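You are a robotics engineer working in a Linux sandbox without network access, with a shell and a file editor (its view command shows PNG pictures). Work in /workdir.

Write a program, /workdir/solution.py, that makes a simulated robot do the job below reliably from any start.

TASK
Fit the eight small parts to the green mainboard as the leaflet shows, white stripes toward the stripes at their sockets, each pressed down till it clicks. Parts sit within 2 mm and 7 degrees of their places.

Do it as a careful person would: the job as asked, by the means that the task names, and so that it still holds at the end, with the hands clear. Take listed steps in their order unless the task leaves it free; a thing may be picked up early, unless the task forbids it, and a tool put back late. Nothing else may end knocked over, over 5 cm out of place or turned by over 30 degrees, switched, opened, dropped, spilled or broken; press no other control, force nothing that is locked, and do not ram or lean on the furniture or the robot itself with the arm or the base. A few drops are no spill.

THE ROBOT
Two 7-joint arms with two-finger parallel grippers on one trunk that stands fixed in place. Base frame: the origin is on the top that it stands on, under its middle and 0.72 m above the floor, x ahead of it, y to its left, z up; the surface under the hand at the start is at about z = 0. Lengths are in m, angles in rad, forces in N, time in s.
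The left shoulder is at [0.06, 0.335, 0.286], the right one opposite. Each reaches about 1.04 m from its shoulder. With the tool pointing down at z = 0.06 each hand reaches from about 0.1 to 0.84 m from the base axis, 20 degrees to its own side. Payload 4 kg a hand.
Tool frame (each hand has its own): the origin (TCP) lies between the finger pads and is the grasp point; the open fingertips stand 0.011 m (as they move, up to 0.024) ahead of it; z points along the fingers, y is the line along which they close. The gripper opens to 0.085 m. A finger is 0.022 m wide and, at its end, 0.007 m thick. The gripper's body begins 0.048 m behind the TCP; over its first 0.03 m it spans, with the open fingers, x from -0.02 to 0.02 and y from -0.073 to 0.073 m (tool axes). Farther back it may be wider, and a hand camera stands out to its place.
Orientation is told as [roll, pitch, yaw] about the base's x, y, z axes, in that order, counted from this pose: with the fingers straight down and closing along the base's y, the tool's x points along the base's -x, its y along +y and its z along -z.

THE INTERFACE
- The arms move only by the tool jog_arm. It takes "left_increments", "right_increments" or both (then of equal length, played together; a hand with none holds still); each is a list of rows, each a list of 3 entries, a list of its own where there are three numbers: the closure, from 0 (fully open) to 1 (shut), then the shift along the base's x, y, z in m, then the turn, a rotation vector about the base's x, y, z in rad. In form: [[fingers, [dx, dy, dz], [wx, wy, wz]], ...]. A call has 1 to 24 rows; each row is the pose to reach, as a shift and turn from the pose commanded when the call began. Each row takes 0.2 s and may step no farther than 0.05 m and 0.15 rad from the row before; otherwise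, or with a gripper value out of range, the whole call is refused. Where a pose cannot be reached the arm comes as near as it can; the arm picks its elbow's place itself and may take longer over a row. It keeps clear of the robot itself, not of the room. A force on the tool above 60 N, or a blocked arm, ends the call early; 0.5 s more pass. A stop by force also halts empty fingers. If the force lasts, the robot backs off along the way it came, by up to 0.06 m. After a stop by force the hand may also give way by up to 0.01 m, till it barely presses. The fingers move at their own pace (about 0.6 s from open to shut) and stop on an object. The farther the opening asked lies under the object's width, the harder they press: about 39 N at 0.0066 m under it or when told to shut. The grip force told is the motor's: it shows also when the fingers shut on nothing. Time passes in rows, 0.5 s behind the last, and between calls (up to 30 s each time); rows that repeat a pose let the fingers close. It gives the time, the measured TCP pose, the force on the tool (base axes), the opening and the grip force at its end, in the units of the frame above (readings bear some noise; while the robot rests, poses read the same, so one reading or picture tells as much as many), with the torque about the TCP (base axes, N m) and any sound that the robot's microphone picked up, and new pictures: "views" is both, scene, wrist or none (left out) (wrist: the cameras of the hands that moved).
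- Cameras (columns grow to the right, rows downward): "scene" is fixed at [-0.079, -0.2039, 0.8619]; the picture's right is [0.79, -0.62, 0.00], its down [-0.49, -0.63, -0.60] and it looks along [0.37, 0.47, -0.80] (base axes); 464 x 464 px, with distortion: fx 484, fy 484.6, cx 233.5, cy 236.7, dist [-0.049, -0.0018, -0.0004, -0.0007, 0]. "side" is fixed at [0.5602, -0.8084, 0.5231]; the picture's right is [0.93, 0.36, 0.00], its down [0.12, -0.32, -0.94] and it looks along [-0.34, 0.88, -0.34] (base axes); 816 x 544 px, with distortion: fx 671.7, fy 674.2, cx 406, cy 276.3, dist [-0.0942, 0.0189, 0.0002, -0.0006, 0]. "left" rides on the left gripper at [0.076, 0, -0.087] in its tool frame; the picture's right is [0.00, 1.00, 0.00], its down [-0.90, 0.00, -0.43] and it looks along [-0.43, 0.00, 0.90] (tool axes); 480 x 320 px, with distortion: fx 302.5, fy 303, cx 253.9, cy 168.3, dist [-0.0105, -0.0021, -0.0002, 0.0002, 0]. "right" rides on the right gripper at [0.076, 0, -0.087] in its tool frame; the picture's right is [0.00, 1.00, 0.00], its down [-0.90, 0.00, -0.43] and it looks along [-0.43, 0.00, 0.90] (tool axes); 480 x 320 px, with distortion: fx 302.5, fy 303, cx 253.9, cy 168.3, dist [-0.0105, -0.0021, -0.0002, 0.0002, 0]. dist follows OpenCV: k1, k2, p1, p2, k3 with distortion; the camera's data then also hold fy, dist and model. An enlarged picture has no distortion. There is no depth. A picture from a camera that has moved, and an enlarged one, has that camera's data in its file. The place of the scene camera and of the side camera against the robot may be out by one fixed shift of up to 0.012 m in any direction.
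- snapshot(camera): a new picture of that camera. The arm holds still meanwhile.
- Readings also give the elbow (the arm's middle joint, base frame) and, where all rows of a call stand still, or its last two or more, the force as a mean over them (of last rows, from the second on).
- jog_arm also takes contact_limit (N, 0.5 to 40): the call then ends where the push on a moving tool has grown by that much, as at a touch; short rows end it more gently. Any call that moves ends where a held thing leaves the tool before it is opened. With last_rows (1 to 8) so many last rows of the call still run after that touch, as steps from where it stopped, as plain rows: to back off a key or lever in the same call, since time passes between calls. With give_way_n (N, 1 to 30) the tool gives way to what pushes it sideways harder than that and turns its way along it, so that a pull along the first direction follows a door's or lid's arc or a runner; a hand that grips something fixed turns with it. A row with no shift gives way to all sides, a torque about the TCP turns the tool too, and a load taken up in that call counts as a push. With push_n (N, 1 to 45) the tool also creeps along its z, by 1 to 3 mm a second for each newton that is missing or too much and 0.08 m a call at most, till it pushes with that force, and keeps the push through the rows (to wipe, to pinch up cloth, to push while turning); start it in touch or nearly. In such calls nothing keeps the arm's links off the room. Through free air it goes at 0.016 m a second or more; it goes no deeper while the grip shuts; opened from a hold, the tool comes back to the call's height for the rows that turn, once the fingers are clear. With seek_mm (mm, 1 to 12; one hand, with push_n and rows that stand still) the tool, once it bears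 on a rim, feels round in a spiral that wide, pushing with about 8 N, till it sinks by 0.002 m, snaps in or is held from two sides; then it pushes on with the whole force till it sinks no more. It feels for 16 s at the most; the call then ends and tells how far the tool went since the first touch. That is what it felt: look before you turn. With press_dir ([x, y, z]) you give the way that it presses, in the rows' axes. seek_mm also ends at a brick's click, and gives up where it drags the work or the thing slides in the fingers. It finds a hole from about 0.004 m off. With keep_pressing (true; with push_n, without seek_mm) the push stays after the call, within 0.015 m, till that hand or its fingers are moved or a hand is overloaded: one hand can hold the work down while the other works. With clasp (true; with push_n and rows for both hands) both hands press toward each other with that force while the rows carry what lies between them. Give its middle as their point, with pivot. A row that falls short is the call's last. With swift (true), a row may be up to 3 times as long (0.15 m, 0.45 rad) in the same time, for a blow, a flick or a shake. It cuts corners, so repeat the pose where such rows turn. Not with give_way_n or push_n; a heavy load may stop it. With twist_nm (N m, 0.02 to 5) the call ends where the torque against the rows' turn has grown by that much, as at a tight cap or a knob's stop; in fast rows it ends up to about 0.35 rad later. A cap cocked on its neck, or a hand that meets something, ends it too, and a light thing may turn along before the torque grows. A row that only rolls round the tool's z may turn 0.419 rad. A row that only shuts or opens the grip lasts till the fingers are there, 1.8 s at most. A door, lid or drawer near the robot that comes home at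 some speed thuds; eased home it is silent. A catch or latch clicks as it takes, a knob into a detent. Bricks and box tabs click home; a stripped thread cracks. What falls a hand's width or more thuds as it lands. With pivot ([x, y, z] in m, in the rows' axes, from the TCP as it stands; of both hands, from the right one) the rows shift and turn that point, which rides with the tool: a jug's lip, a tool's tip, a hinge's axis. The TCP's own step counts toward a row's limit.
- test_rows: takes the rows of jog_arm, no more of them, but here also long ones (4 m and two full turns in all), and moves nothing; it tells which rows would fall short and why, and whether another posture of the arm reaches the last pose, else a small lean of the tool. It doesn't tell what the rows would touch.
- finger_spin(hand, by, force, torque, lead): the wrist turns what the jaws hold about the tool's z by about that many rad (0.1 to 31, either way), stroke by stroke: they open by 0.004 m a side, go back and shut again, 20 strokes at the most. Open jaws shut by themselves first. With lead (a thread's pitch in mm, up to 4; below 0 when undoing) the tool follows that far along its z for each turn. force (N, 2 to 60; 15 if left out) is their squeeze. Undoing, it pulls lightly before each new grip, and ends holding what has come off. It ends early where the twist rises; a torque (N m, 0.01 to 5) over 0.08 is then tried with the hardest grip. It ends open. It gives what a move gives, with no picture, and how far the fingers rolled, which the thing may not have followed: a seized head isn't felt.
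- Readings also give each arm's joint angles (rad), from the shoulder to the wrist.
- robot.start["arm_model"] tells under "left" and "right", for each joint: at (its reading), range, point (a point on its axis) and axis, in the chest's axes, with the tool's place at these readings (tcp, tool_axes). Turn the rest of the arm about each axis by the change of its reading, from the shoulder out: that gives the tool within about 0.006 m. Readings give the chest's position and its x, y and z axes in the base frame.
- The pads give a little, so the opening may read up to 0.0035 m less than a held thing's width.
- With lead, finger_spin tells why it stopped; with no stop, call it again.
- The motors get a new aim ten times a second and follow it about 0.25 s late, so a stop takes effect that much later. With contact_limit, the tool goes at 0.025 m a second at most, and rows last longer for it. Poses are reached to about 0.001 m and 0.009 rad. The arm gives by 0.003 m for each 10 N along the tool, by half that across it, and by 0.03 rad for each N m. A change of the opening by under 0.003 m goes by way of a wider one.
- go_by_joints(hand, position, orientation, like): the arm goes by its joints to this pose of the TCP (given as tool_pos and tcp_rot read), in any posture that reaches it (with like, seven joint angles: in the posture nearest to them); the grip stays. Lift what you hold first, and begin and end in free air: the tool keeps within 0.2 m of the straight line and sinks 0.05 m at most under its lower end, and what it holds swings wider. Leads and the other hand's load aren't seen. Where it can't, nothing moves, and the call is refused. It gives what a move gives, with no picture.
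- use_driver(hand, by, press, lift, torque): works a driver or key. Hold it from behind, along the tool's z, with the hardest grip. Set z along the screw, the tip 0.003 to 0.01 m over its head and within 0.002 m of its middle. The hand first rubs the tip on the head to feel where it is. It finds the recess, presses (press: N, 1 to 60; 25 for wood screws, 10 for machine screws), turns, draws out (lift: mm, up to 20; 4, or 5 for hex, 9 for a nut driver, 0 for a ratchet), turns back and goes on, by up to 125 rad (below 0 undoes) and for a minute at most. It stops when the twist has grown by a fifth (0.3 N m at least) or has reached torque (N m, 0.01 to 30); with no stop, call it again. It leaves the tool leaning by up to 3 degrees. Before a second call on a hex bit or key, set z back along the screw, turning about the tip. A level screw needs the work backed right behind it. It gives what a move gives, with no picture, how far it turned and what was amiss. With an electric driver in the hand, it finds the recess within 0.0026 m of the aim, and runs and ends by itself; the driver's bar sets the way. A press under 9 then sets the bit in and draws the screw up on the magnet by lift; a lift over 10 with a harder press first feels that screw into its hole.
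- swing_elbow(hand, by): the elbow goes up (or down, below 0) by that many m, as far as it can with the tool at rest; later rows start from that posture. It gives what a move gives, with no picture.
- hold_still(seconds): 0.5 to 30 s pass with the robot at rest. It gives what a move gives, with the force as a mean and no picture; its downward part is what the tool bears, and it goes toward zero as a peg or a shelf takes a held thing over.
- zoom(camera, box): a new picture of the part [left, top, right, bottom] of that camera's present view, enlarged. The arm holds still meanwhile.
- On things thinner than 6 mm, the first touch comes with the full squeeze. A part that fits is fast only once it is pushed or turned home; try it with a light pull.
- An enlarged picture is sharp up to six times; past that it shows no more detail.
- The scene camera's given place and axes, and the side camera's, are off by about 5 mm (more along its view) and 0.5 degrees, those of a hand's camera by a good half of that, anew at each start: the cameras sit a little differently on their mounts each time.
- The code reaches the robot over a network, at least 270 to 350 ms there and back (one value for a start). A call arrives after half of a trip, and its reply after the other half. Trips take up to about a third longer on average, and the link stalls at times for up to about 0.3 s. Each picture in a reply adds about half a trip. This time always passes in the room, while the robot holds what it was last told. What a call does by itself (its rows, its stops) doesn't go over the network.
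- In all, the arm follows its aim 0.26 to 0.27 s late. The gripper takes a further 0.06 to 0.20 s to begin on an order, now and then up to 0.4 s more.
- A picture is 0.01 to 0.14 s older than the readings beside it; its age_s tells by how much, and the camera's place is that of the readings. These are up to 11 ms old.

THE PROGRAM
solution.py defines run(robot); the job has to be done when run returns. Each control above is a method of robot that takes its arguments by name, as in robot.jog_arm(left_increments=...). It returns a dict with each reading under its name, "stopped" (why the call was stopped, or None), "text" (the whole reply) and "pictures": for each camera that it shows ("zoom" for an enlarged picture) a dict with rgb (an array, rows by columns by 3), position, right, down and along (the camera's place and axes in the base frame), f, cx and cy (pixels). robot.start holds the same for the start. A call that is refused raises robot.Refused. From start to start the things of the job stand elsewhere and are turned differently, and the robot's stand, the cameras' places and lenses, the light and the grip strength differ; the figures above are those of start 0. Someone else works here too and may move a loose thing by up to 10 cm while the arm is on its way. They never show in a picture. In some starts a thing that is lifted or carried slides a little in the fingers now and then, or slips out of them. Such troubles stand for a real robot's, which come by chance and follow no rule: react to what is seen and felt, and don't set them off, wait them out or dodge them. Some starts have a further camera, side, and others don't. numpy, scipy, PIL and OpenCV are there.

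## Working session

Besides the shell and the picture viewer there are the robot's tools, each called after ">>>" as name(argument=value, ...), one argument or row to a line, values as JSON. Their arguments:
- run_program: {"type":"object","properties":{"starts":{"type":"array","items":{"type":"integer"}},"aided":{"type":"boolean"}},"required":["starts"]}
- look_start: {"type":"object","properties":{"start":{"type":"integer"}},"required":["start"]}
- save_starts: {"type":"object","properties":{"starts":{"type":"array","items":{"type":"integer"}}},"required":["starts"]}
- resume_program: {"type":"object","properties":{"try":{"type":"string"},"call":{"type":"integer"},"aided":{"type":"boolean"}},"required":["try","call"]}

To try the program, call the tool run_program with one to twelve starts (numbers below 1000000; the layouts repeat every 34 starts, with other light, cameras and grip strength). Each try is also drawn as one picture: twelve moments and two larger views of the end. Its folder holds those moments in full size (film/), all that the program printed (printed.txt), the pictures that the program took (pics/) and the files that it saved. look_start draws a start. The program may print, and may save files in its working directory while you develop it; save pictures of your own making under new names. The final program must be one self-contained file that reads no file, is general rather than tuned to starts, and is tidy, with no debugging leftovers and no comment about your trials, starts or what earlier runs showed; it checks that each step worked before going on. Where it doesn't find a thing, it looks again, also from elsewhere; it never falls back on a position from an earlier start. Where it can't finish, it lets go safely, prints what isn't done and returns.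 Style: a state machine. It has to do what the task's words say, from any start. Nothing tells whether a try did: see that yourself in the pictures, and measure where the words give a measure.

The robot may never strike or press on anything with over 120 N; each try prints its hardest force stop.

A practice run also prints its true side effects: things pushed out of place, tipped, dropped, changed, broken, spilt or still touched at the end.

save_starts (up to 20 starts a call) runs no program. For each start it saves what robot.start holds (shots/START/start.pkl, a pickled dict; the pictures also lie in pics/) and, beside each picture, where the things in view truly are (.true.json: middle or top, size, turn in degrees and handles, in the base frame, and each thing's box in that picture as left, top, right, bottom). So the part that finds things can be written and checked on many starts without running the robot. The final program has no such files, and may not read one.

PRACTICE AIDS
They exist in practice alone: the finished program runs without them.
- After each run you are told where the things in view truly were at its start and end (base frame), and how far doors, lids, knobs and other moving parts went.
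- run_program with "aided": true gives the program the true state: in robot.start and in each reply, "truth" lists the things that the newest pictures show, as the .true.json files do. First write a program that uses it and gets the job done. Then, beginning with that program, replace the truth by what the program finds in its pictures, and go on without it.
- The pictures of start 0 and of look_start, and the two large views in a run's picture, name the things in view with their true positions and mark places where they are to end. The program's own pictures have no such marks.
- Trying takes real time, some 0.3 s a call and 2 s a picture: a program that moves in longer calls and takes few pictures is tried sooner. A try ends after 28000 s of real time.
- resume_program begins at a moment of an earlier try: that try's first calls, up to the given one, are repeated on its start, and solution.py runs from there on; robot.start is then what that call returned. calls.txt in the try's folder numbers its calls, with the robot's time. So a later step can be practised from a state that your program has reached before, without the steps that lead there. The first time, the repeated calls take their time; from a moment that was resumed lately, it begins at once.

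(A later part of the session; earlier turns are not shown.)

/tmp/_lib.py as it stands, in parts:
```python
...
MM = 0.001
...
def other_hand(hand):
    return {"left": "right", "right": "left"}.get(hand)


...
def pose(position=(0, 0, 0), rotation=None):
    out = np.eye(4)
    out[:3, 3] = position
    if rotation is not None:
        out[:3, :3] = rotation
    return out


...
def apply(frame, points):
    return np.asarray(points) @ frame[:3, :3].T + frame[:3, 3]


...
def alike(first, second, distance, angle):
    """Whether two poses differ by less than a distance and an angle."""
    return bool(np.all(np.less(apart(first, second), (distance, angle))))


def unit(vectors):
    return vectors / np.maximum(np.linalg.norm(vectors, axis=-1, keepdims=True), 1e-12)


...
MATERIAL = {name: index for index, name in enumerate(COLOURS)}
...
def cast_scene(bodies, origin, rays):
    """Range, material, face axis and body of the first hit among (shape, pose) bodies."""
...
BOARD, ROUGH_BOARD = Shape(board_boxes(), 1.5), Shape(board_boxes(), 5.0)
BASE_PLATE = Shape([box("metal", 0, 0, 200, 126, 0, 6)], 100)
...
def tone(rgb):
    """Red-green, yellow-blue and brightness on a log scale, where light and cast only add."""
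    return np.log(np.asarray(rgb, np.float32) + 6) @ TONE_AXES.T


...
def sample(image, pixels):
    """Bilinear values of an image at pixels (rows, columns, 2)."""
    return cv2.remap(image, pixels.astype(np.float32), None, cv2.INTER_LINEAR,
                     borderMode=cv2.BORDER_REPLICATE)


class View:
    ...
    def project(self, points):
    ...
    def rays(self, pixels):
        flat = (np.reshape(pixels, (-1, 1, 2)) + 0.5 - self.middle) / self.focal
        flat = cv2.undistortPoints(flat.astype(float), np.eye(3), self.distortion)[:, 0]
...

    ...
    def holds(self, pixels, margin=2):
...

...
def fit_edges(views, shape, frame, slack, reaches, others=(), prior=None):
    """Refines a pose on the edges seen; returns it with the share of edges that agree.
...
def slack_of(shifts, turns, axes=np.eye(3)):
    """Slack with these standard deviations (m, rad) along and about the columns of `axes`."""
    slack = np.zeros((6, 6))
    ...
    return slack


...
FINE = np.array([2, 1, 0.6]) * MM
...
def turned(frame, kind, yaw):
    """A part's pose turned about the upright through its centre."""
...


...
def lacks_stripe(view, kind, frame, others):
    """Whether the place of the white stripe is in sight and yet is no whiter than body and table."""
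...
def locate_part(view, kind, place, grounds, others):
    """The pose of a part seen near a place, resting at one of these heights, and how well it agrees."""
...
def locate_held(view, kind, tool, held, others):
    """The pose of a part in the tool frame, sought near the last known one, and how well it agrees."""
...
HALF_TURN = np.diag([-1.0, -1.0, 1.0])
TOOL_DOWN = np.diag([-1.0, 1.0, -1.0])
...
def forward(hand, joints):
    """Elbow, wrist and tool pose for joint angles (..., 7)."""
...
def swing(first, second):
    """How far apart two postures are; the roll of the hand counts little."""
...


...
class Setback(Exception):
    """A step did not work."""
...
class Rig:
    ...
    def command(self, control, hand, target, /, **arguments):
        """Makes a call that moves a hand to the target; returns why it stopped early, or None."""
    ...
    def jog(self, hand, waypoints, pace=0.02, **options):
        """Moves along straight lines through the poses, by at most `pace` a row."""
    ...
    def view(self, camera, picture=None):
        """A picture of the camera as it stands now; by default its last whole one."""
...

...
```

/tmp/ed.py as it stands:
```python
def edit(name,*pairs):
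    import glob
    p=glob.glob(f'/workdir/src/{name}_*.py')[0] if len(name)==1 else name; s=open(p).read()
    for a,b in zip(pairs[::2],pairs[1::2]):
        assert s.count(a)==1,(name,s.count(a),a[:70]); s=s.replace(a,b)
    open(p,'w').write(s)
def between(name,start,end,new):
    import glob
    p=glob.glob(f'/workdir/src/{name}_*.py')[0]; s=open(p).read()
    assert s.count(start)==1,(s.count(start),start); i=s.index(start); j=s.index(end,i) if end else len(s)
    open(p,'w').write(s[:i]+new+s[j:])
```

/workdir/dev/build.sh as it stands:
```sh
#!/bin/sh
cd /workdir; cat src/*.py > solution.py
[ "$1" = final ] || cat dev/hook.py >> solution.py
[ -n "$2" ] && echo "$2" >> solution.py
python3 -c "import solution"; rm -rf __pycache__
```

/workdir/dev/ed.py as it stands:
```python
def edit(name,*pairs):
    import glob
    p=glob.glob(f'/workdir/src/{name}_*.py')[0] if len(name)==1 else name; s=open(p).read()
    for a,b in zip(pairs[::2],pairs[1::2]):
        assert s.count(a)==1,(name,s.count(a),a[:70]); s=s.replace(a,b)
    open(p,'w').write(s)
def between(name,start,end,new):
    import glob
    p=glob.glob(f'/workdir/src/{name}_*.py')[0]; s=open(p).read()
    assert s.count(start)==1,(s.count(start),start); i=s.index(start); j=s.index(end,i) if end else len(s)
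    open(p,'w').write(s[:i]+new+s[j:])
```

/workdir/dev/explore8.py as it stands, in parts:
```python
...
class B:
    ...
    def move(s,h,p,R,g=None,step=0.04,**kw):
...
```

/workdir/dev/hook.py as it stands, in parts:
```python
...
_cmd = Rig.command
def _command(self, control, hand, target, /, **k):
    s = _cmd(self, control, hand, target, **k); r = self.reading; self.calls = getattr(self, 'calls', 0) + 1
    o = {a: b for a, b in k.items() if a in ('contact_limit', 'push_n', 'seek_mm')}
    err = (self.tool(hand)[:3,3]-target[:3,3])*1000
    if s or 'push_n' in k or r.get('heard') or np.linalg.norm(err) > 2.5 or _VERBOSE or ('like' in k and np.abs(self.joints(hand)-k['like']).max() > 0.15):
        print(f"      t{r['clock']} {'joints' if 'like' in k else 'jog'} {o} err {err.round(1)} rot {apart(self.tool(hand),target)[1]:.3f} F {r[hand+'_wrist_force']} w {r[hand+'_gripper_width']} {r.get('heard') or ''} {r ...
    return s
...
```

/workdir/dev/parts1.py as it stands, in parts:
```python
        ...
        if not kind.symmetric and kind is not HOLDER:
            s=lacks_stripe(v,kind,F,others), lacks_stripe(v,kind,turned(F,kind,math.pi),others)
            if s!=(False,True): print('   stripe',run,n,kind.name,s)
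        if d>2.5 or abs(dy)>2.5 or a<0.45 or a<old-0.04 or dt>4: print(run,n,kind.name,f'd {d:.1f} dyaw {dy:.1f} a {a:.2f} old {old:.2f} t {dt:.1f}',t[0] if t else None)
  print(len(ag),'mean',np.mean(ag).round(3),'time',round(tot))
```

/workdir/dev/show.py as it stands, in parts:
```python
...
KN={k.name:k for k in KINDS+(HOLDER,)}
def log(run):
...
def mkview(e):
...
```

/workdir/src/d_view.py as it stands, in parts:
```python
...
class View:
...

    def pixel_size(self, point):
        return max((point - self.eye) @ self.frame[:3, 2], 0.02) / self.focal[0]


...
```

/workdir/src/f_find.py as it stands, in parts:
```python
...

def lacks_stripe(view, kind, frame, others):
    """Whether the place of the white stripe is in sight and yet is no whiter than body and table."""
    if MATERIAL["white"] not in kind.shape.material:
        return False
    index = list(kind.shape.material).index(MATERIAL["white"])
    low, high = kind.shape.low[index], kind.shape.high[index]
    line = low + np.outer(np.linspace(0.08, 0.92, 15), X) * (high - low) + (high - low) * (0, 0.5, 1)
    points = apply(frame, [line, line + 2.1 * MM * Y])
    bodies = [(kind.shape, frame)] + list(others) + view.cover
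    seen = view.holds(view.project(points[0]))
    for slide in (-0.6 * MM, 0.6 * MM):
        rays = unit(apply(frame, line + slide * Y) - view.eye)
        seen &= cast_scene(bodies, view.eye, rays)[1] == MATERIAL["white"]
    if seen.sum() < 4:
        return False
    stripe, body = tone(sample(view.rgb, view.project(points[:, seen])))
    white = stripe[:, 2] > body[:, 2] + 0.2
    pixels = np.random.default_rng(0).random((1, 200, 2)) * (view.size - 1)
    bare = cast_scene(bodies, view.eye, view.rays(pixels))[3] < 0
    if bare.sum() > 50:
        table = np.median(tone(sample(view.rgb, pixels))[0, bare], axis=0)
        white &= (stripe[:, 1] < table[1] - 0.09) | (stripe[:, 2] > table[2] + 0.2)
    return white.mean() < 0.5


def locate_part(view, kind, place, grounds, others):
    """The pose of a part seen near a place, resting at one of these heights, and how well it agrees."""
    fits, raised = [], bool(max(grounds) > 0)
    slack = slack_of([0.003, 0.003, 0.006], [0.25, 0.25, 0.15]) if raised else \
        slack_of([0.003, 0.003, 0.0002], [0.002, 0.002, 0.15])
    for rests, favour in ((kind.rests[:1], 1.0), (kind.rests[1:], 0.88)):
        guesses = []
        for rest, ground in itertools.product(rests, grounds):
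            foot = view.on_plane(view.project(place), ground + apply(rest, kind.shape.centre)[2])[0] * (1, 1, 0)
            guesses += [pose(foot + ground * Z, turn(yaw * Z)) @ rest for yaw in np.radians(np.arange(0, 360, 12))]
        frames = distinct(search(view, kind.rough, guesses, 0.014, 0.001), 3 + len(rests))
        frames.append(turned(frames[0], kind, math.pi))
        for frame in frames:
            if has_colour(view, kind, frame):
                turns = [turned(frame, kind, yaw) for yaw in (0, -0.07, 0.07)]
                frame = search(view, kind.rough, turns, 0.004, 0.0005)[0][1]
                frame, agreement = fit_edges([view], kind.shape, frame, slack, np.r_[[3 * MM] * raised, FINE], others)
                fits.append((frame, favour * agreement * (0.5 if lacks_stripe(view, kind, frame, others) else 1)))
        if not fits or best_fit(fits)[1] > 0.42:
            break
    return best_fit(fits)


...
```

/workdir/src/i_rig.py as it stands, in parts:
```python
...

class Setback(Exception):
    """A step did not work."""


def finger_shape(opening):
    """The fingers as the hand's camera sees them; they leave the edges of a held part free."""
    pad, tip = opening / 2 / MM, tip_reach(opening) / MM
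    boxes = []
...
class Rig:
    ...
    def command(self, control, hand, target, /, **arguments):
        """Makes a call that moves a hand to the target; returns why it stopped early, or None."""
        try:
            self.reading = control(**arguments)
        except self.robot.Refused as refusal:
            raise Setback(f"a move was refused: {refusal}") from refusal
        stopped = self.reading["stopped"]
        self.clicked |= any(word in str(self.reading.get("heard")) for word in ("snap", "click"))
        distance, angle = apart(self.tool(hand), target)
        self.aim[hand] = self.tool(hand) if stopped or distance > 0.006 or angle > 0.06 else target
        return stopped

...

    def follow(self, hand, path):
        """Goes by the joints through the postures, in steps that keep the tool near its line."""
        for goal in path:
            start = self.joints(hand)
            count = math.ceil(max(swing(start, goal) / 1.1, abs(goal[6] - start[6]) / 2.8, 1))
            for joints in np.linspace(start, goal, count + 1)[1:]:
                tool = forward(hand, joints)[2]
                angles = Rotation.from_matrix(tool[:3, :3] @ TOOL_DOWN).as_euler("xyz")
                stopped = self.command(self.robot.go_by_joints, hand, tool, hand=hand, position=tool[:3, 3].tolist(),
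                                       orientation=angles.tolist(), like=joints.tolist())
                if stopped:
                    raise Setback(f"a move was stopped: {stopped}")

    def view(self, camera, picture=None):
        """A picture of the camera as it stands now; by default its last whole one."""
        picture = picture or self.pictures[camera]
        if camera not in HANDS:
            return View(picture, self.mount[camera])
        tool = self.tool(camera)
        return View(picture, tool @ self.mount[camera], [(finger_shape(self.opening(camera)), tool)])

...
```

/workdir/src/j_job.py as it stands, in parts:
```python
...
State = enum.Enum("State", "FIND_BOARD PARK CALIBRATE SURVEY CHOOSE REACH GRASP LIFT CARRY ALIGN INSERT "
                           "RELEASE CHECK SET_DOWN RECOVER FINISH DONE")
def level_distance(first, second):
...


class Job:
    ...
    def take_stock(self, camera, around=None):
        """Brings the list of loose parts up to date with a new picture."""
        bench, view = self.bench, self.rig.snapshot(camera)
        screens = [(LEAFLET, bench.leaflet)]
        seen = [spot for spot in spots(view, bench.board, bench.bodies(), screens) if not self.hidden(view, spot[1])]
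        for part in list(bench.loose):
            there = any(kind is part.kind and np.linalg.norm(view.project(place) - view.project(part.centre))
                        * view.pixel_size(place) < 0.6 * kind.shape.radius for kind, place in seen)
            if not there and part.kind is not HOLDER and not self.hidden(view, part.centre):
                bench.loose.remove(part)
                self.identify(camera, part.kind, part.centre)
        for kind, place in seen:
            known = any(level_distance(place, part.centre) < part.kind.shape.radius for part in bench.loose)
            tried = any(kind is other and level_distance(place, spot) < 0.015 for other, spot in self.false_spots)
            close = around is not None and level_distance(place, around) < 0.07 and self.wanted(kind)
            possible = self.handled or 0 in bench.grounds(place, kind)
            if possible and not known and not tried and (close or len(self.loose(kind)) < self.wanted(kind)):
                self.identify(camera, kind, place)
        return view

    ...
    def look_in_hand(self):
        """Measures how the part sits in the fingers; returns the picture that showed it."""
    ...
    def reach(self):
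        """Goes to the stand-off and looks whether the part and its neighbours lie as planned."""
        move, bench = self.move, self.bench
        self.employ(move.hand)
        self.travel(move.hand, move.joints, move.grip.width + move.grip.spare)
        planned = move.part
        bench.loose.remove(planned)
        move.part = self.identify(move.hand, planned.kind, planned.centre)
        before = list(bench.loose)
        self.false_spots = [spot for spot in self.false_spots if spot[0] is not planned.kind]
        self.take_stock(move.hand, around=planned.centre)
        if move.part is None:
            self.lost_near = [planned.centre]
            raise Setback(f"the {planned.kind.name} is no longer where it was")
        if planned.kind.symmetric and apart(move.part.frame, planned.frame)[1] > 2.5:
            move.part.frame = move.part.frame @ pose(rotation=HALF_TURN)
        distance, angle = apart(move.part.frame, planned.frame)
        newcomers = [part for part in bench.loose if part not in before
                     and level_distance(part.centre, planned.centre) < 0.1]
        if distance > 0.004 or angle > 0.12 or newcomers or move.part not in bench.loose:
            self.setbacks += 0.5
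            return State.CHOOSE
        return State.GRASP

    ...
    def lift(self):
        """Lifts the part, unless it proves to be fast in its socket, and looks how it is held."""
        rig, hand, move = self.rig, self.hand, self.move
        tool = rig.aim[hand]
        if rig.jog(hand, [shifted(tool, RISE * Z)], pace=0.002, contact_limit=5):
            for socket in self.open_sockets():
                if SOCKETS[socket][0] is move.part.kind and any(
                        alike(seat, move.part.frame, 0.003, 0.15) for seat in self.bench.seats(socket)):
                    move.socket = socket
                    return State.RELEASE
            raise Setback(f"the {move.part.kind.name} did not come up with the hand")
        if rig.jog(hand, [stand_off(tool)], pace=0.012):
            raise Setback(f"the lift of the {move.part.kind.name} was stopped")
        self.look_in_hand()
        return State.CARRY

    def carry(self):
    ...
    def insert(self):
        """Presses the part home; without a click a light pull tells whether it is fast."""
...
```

```bash
cd /workdir; export OMP_NUM_THREADS=1 OPENBLAS_NUM_THREADS=1; python3 - <<'E'
import sys; sys.path.insert(0,'dev')
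from ed import *
between('f', 'def lacks_stripe(', 'def locate_part(', '''def lacks_stripe(view, kind, frame, others):
    """Whether the place of the white stripe is in plain sight and yet does not look white."""
    if MATERIAL["white"] not in kind.shape.material or unit(view.eye - frame[:3, 3]) @ frame[:3, 2] < 0.5:
        return False
    index = list(kind.shape.material).index(MATERIAL["white"])
    low, high = kind.shape.low[index], kind.shape.high[index]
    line = apply(frame, low + (np.outer(np.linspace(0.05, 0.95, 40), X) + (0, 0.5, 1)) * (high - low))
    bodies = [(kind.shape, frame)] + list(others) + view.cover
    seen = view.holds(view.project(line))
    for slide in np.array([X + Y, X - Y, Y - X, -X - Y]) @ frame[:3, :3].T * 0.6 * MM:
        seen &= cast_scene(bodies, view.eye, unit(line + slide - view.eye))[1] == MATERIAL["white"]
    if seen.sum() < 6:
        return False
    stripe, body = tone(sample(view.rgb, view.project(np.array([line, line + 2.1 * MM * frame[:3, 1]])[:, seen])))
    white = (np.abs(stripe[:, 0]) < 0.35) & (stripe[:, 1] > -0.35)
    if kind.colour == "grey":
        white &= stripe[:, 2] > body[:, 2] + 0.15
    pixels = np.random.default_rng(0).random((1, 200, 2)) * (view.size - 1)
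    bare = cast_scene(bodies, view.eye, view.rays(pixels))[3] < 0
    if bare.sum() > 50:
        table = np.median(tone(sample(view.rgb, pixels))[0, bare], axis=0)
        white &= (stripe[:, 1] < table[1] - 0.09) | (stripe[:, 2] > table[2] + 0.2)
    return white.mean() < 0.5


def fit_part(view, kind, guess, slack, reaches, others):
    """Like fit_edges for a part; a pose that lacks its stripe counts half."""
    frame, agreement = fit_edges([view], kind.shape, guess, slack, reaches, others)
    return frame, agreement * (0.5 if lacks_stripe(view, kind, frame, others) else 1)


def reversed_agreement(view, kind, frame, others):
    """How well the picture agrees with the part turned end for end."""
    slack = slack_of([0.001, 0.002, 0.001], [0.02] * 3, frame[:3, :3])
    return max(fit_part(view, kind, frame @ pose(slide * Y, HALF_TURN), slack, FINE, others)[1]
               for slide in (0, -0.003, 0.003))


''')
edit('f', '''                frame, agreement = fit_edges([view], kind.shape, frame, slack, np.r_[[3 * MM] * raised, FINE], others)
                fits.append((frame, favour * agreement * (0.5 if lacks_stripe(view, kind, frame, others) else 1)))
''', '''                frame, agreement = fit_part(view, kind, frame, slack, np.r_[[3 * MM] * raised, FINE], others)
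                fits.append((frame, favour * agreement))
''')
edit('/workdir/dev/parts1.py', """            s=lacks_stripe(v,kind,F,others), lacks_stripe(v,kind,turned(F,kind,math.pi),others)
            if s!=(False,True): print('   stripe',run,n,kind.name,s)
""", """            s=lacks_stripe(v,kind,F,others), reversed_agreement(v,kind,F,others)/a
            if s[0] or s[1]>0.7: print('   stripe',run,n,kind.name,s)
""")
E
cat > dev/held1.py <<'E'
from show import *
for run in sys.argv[1:]:
    L=log(run); others=[(BOARD,L['board']),(BASE_PLATE,L['board'])]
    for n,e in enumerate(L['log']):
        if e['tag'] not in('held','seated'): continue
        v=mkview(e); kind=KN[e['kind']]
        if e['tag']=='held':
            H,a=locate_held(v,kind,e['tool'],e['prior'],others); F=e['tool']@H
            d=(apply(H,kind.shape.centre)-apply(e['prior'],kind.shape.centre))*1000
        else:
            F,a=fit_edges([v], kind.shape, e['seat'], slack_of([0.0015] * 3, [0.03] * 3), FINE, others); d=(F-e['seat'])[:3,3]*1000
        print(run,n,e['tag'],kind.name[:6],d.round(1),f'a {a:.2f}','' if kind.symmetric else f'lacks {lacks_stripe(v,kind,F,others)} rev {reversed_agreement(v,kind,F,others)/a:.2f}')
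E
(python3 dev/parts1.py 10.22 10.4; python3 dev/held1.py 10.22 10.4) > /tmp/p1.txt & python3 dev/parts1.py 10.9 10.1 9;  python3 dev/held1.py 10.9 9; wait; cat /tmp/p1.txt
```

```text
10.9 9 fuse holder d 2.7 dyaw -0.1 a 0.51 old 0.61 t 1.0 fuse hold
10.9 13 relay d 0.7 dyaw 0.4 a 0.41 old 0.41 t 5.3 plug-in r
   stripe 10.9 15 driver module (np.False_, np.float64(0.7733988189500629))
   stripe 10.9 23 driver module (np.False_, np.float64(0.8627472227556846))
10.9 47 relay d 0.6 dyaw 0.1 a 0.45 old 0.40 t 1.2 plug-in r
10.9 62 power connector none ('flat fuse', [0.257, 0.604, 0.002], 44.0, 87)
   stripe 10.1 9 driver module (np.False_, np.float64(0.7917386525902723))
9 10 fuse holder d -1.0 dyaw 0.0 a 0.54 old 0.63 t 0.8 None
9 12 driver module none None
9 22 driver module none None
   stripe 9 24 driver module (np.False_, np.float64(0.843186615269176))
9 44 driver module none None
   stripe 9 49 driver module (False, np.float64(1.0180150580234397))
9 49 driver module d -1.0 dyaw 0.0 a 0.47 old 0.46 t 4.8 None
   stripe 9 50 driver module (False, np.float64(1.199684228595854))
9 50 driver module d -1.0 dyaw 0.0 a 0.45 old 0.45 t 4.7 None
9 76 flat fuse d -1.0 dyaw 0.0 a 0.55 old 0.59 t 0.9 None
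9 78 flat fuse d -1.0 dyaw 0.0 a 0.53 old 0.62 t 0.9 None
50 mean 0.603 time 78
10.9 25 held driver [-0.4 -0.1 -0.1] a 0.68 lacks False rev 0.69
10.9 26 held driver [-0.2  0.   0.2] a 0.61 lacks False rev 0.43
10.9 27 seated driver [-0.3  0.   0.3] a 0.47 lacks False rev 0.40
10.9 30 held driver [0.1 0.  0.1] a 0.67 lacks False rev 0.65
10.9 31 held driver [ 0.1 -0.  -0.1] a 0.64 lacks False rev 0.42
10.9 32 seated driver [-0.  -0.   0.5] a 0.72 lacks False rev 0.40
10.9 35 held driver [ 0.  -0.1  0.4] a 0.66 lacks False rev 0.38
10.9 36 held driver [ 0.2 -0.  -0.2] a 0.57 lacks False rev 0.33
10.9 37 seated driver [0.5 0.  0.1] a 0.68 lacks False rev 0.45
10.9 40 held proces [-0.2 -0.  -0. ] a 0.70 lacks False rev 0.77
10.9 41 held proces [-0.  -0.   0.1] a 0.65 lacks False rev 0.84
10.9 42 seated proces [-0.1 -0.   0.3] a 0.45 lacks False rev 0.41
10.9 49 held relay [-0.5 -0.1 -0.2] a 0.48 lacks False rev 0.34
10.9 50 held relay [ 1.3 -0.4 -1.4] a 0.44 lacks False rev 0.37
10.9 51 seated relay [1.  0.2 0.1] a 0.47 lacks False rev 0.30
10.9 54 held flat f [-0.   0.  -0.4] a 0.69 
10.9 55 held flat f [-0.1 -0.2  0.1] a 0.69 
10.9 58 held flat f [0.3 0.5 0.3] a 0.60 
10.9 72 held flat f [-0.1  0.2 -0.4] a 0.66 
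10.9 73 held flat f [ 0.2 -0.2 -0.2] a 0.55 
10.9 74 seated flat f [0.5 0.1 0.1] a 0.61 
10.9 81 held motor  [-1.2 -0.1  0.9] a 0.60 lacks False rev 0.38
10.9 82 held motor  [-0.3 -0.1  0.4] a 0.63 lacks False rev 0.70
10.9 83 seated motor  [0.  0.1 0.3] a 0.53 lacks False rev 0.25
10.9 86 held power  [-1.3 -0.2  0.6] a 0.46 lacks False rev 0.29
10.9 87 held power  [-0.3  0.1  0.3] a 0.44 lacks False rev 0.61
10.9 88 seated power  [0.3 0.4 0.3] a 0.59 lacks False rev 0.25
9 26 held driver [ 0.3 -0.8  0.2] a 0.65 lacks False rev 0.39
9 27 held driver [-0.1 -0.   0.1] a 0.67 lacks False rev 0.86
9 28 seated driver [-0.5  0.4  0.4] a 0.71 lacks False rev 0.81
9 35 held driver [ 0.1  0.4 -0. ] a 0.64 lacks False rev 0.40
9 36 held driver [-0.4  0.   0.4] a 0.53 lacks False rev 0.87
9 37 seated driver [-0.6 -0.1 -0.2] a 0.71 lacks False rev 0.84
9 42 held driver [ 0.3 -0.9  0.1] a 0.66 lacks False rev 0.79
9 52 held driver [ 0.5 -0.6 -0. ] a 0.66 lacks False rev 0.92
9 53 held driver [ 0.  -0.2  0.3] a 0.20 lacks False rev 0.86
9 54 seated driver [0.5 0.2 0. ] a 0.33 lacks False rev 0.79
9 57 held proces [ 0.1  0.4 -0. ] a 0.50 lacks False rev 0.38
9 58 held proces [ 0.   0.  -0.1] a 0.50 lacks False rev 0.76
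9 59 seated proces [ 0.1 -0.1  0. ] a 0.59 lacks False rev 0.40
9 62 held relay [-0.1  0.4 -0.3] a 0.67 lacks False rev 0.34
9 63 held relay [ 0.2 -0.  -0.3] a 0.47 lacks False rev 0.31
9 64 seated relay [-0.4 -0.3 -0.5] a 0.61 lacks False rev 0.41
9 67 held flat f [ 0.5 -1.   0.7] a 0.57 
9 68 held flat f [-0.  -0.   0.2] a 0.50 
9 69 held flat f [ 0.5 -0.2 -4.4] a 0.50 
9 70 held flat f [ 0.2 -0.4 -0.2] a 0.53 
9 71 seated flat f [-0.  0.  0.] a 0.22 
9 72 seated flat f [-0.9 -0.   0. ] a 0.12 
10.22 11 motor connector d 3.3 dyaw 0.1 a 0.48 old 0.48 t 1.0 motor con
   stripe 10.22 15 driver module (False, np.float64(0.8028645643366361))
10.22 15 driver module d 2.9 dyaw -0.0 a 0.67 old 0.67 t 2.6 driver mo
10.22 16 relay d 1.4 dyaw -0.1 a 0.41 old 0.41 t 5.2 plug-in r
   stripe 10.22 34 processor module (np.False_, np.float64(0.7706515698641958))
   stripe 10.22 36 processor module (np.False_, np.float64(0.7690305684091844))
10.22 43 relay d 0.9 dyaw -0.4 a 0.45 old 0.45 t 0.9 plug-in r
   stripe 10.4 24 driver module (np.False_, np.float64(0.8373199712575556))
10.4 60 power connector none ('flat fuse', [0.254, 0.08, 0.002], -90.0, 87)
41 mean 0.62 time 59
10.22 19 held driver [-0.6  0.4  0.7] a 0.62 lacks False rev 0.35
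10.22 20 held driver [0.  0.  0.1] a 0.61 lacks False rev 0.72
10.22 21 seated driver [0.1 0.8 0.1] a 0.72 lacks False rev 0.38
10.22 26 held driver [-0.4  0.3  0.7] a 0.58 lacks False rev 0.35
10.22 27 held driver [-0.1  0.   0.1] a 0.59 lacks False rev 0.73
10.22 28 seated driver [ 0.   0.5 -0.1] a 0.70 lacks False rev 0.39
10.22 31 held driver [0.  0.4 0.3] a 0.61 lacks False rev 0.39
10.22 32 held driver [-0.  -0.  -0.1] a 0.56 lacks False rev 0.85
10.22 33 seated driver [0.1 0.3 0.2] a 0.65 lacks False rev 0.81
10.22 40 held proces [0.3 0.4 0.4] a 0.49 lacks False rev 0.77
10.22 41 held proces [ 0.1  0.  -0.3] a 0.51 lacks False rev 0.77
10.22 42 seated proces [0.1 0.  1.3] a 0.59 lacks False rev 0.39
10.22 45 held relay [ 0.3  0.3 -0. ] a 0.57 lacks False rev 0.30
10.22 46 held relay [-0.1  0.1  0.3] a 0.52 lacks False rev 0.33
10.22 47 seated relay [-0.1  0.  -0. ] a 0.50 lacks False rev 0.41
10.22 50 held flat f [-0.  0.  0.] a 0.31 
10.22 51 held flat f [0.1 0.1 0.1] a 0.43 
10.22 54 held flat f [0.4 0.3 0.5] a 0.62 
10.22 55 held flat f [-0.3 -0.1  0.3] a 0.58 
10.22 56 seated flat f [-0.2  0.3  0.7] a 0.78 
10.22 59 held motor  [-0.8  0.3  1. ] a 0.66 lacks False rev 0.23
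10.22 60 held motor  [ 0.3 -0.  -0.4] a 0.60 lacks False rev 0.46
10.22 61 seated motor  [-0.3  1.1  0.2] a 0.78 lacks False rev 0.52
10.22 64 held power  [-0.3  0.3  0.2] a 0.42 lacks False rev 0.46
10.22 65 held power  [-0.1  0.   0.4] a 0.50 lacks False rev 0.54
10.22 66 seated power  [0.1 0.4 0.1] a 0.73 lacks False rev 0.34
10.4 21 held driver [-0.1 -0.7  0.4] a 0.68 lacks False rev 0.36
10.4 22 held driver [-0.  -0.   0.1] a 0.67 lacks False rev 0.73
10.4 23 seated driver [-0.  -0.8 -0.1] a 0.76 lacks False rev 0.37
10.4 26 held driver [ 0.5 -0.7  0.3] a 0.66 lacks False rev 0.79
10.4 27 held driver [ 0.  -0.  -0.1] a 0.66 lacks False rev 0.83
10.4 28 seated driver [-0.6 -0.4  0.2] a 0.71 lacks False rev 0.82
10.4 35 held driver [ 0.1  0.4 -0.2] a 0.63 lacks False rev 0.39
10.4 36 held driver [ 0.1  0.  -0.2] a 0.57 lacks False rev 0.83
10.4 37 seated driver [ 0.   0.1 -0.2] a 0.67 lacks False rev 0.80
10.4 40 held proces [-0.2  0.5 -0. ] a 0.62 lacks False rev 0.74
10.4 41 held proces [ 0.3  0.  -0.4] a 0.56 lacks False rev 0.71
10.4 42 seated proces [-0.3  0.3  0.2] a 0.67 lacks False rev 0.75
10.4 45 held relay [ 0.   0.5 -0.7] a 0.67 lacks False rev 0.36
10.4 46 held relay [ 0.2  0.  -0.2] a 0.54 lacks False rev 0.67
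10.4 47 seated relay [-0.1 -0.3 -0.4] a 0.63 lacks False rev 0.39
10.4 50 held flat f [ 0.4 -0.4  0.1] a 0.59 
10.4 55 held flat f [-0.3 -0.5  0.1] a 0.64 
10.4 56 held flat f [-0.  -0.1 -0. ] a 0.58 
```

```bash
cd /workdir; export OMP_NUM_THREADS=1 OPENBLAS_NUM_THREADS=1; python3 - <<'E'
import sys; sys.path.insert(0,'dev')
from ed import *
edit('d', '''    def pixel_size(self, point):''', '''    def offset(self, first, second):
        """How far the second point lies beside the line of sight through the first."""
        return np.linalg.norm(np.cross(unit(first - self.eye), second - self.eye))

    def pixel_size(self, point):''')
edit('j', '''            there = any(kind is part.kind and np.linalg.norm(view.project(place) - view.project(part.centre))
                        * view.pixel_size(place) < 0.6 * kind.shape.radius for kind, place in seen)
''', '''            there = any(kind is part.kind and view.offset(place, part.centre) < 0.6 * kind.shape.radius
                        for kind, place in seen)
''', "known = any(level_distance(place, part.centre) < part.kind.shape.radius for part in bench.loose)",
"known = any(view.offset(place, part.centre) < part.kind.shape.radius for part in bench.loose)",
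'''        newcomers = [part for part in bench.loose if part not in before
                     and level_distance(part.centre, planned.centre) < 0.1]
''', '''        newcomers = [part for part in bench.loose if level_distance(part.centre, planned.centre) < 0.1
                     and all(level_distance(part.centre, other.centre) > 0.004 for other in before)]
''', '''        self.look_in_hand()
        return State.CARRY
''', '''        view, kind = self.look_in_hand(), move.part.kind
        if not kind.symmetric and seems_reversed(view, kind, rig.tool(hand) @ self.held, self.bench.bodies()):
            raise Setback(f"the {kind.name} seems to be the other way round")
        return State.CARRY
''')
between('f', 'def reversed_agreement(', 'def locate_part(', '''def seems_reversed(view, kind, frame, others):
    """Whether the picture agrees better with the part turned end for end."""
    slack = slack_of([0.001, 0.002, 0.001], [0.02] * 3, frame[:3, :3])
    guesses = [frame] + [frame @ pose(slide * Y, HALF_TURN) for slide in (0, -0.003, 0.003)]
    own, *turned_round = [fit_part(view, kind, guess, slack, FINE, others)[1] for guess in guesses]
    return max(turned_round) > 1.05 * own


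''')
edit('i', '''class Setback(Exception):
    """A step did not work."""
''', '''class Setback(Exception):
    """A step did not work."""


class Refusal(Setback):
    """The robot would not make a move."""
''', 'raise Setback(f"a move was refused', 'raise Refusal(f"a move was refused')
between('i', '    def follow(', '    def view(', '''    def go_to(self, hand, joints, halvings=2):
        """Goes by the joints to a posture; a step that is refused is made in smaller ones."""
        tool = forward(hand, joints)[2]
        angles = Rotation.from_matrix(tool[:3, :3] @ TOOL_DOWN).as_euler("xyz")
        try:
            stopped = self.command(self.robot.go_by_joints, hand, tool, hand=hand, position=tool[:3, 3].tolist(),
                                   orientation=angles.tolist(), like=joints.tolist())
        except Refusal:
            if halvings:
                self.go_to(hand, (self.joints(hand) + joints) / 2, halvings - 1)
                return self.go_to(hand, joints, halvings - 1)
            stopped = self.jog(hand, [tool])
            if not alike(self.tool(hand), tool, 0.01, 0.08):
                raise
        if stopped:
            raise Setback(f"a move was stopped: {stopped}")

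    def follow(self, hand, path):
        """Goes through the postures, in steps that keep the tool near its line."""
        for goal in path:
            start = self.joints(hand)
            count = math.ceil(max(swing(start, goal) / 1.1, abs(goal[6] - start[6]) / 2.8, 1))
            for joints in np.linspace(start, goal, count + 1)[1:]:
                self.go_to(hand, joints)

''')
edit('/workdir/dev/hook.py', '''    s = _cmd(self, control, hand, target, **k); r''', '''    try: s = _cmd(self, control, hand, target, **k)
    except Refusal as e:
        print('      REFUSED', hand, self.joints(hand).round(3).tolist(), np.round(k.get('like', 0), 3).tolist(), self.joints(other_hand(hand)).round(3).tolist(), e); raise
    r''')
edit('/workdir/dev/parts1.py', "reversed_agreement(v,kind,F,others)/a", "seems_reversed(v,kind,F,others)")
edit('/workdir/dev/held1.py', "rev {reversed_agreement(v,kind,F,others)/a:.2f}", "rev {seems_reversed(v,kind,F,others)}")
E
dev/build.sh dev "_TRUTH = True"
```

```text
(no output)
```

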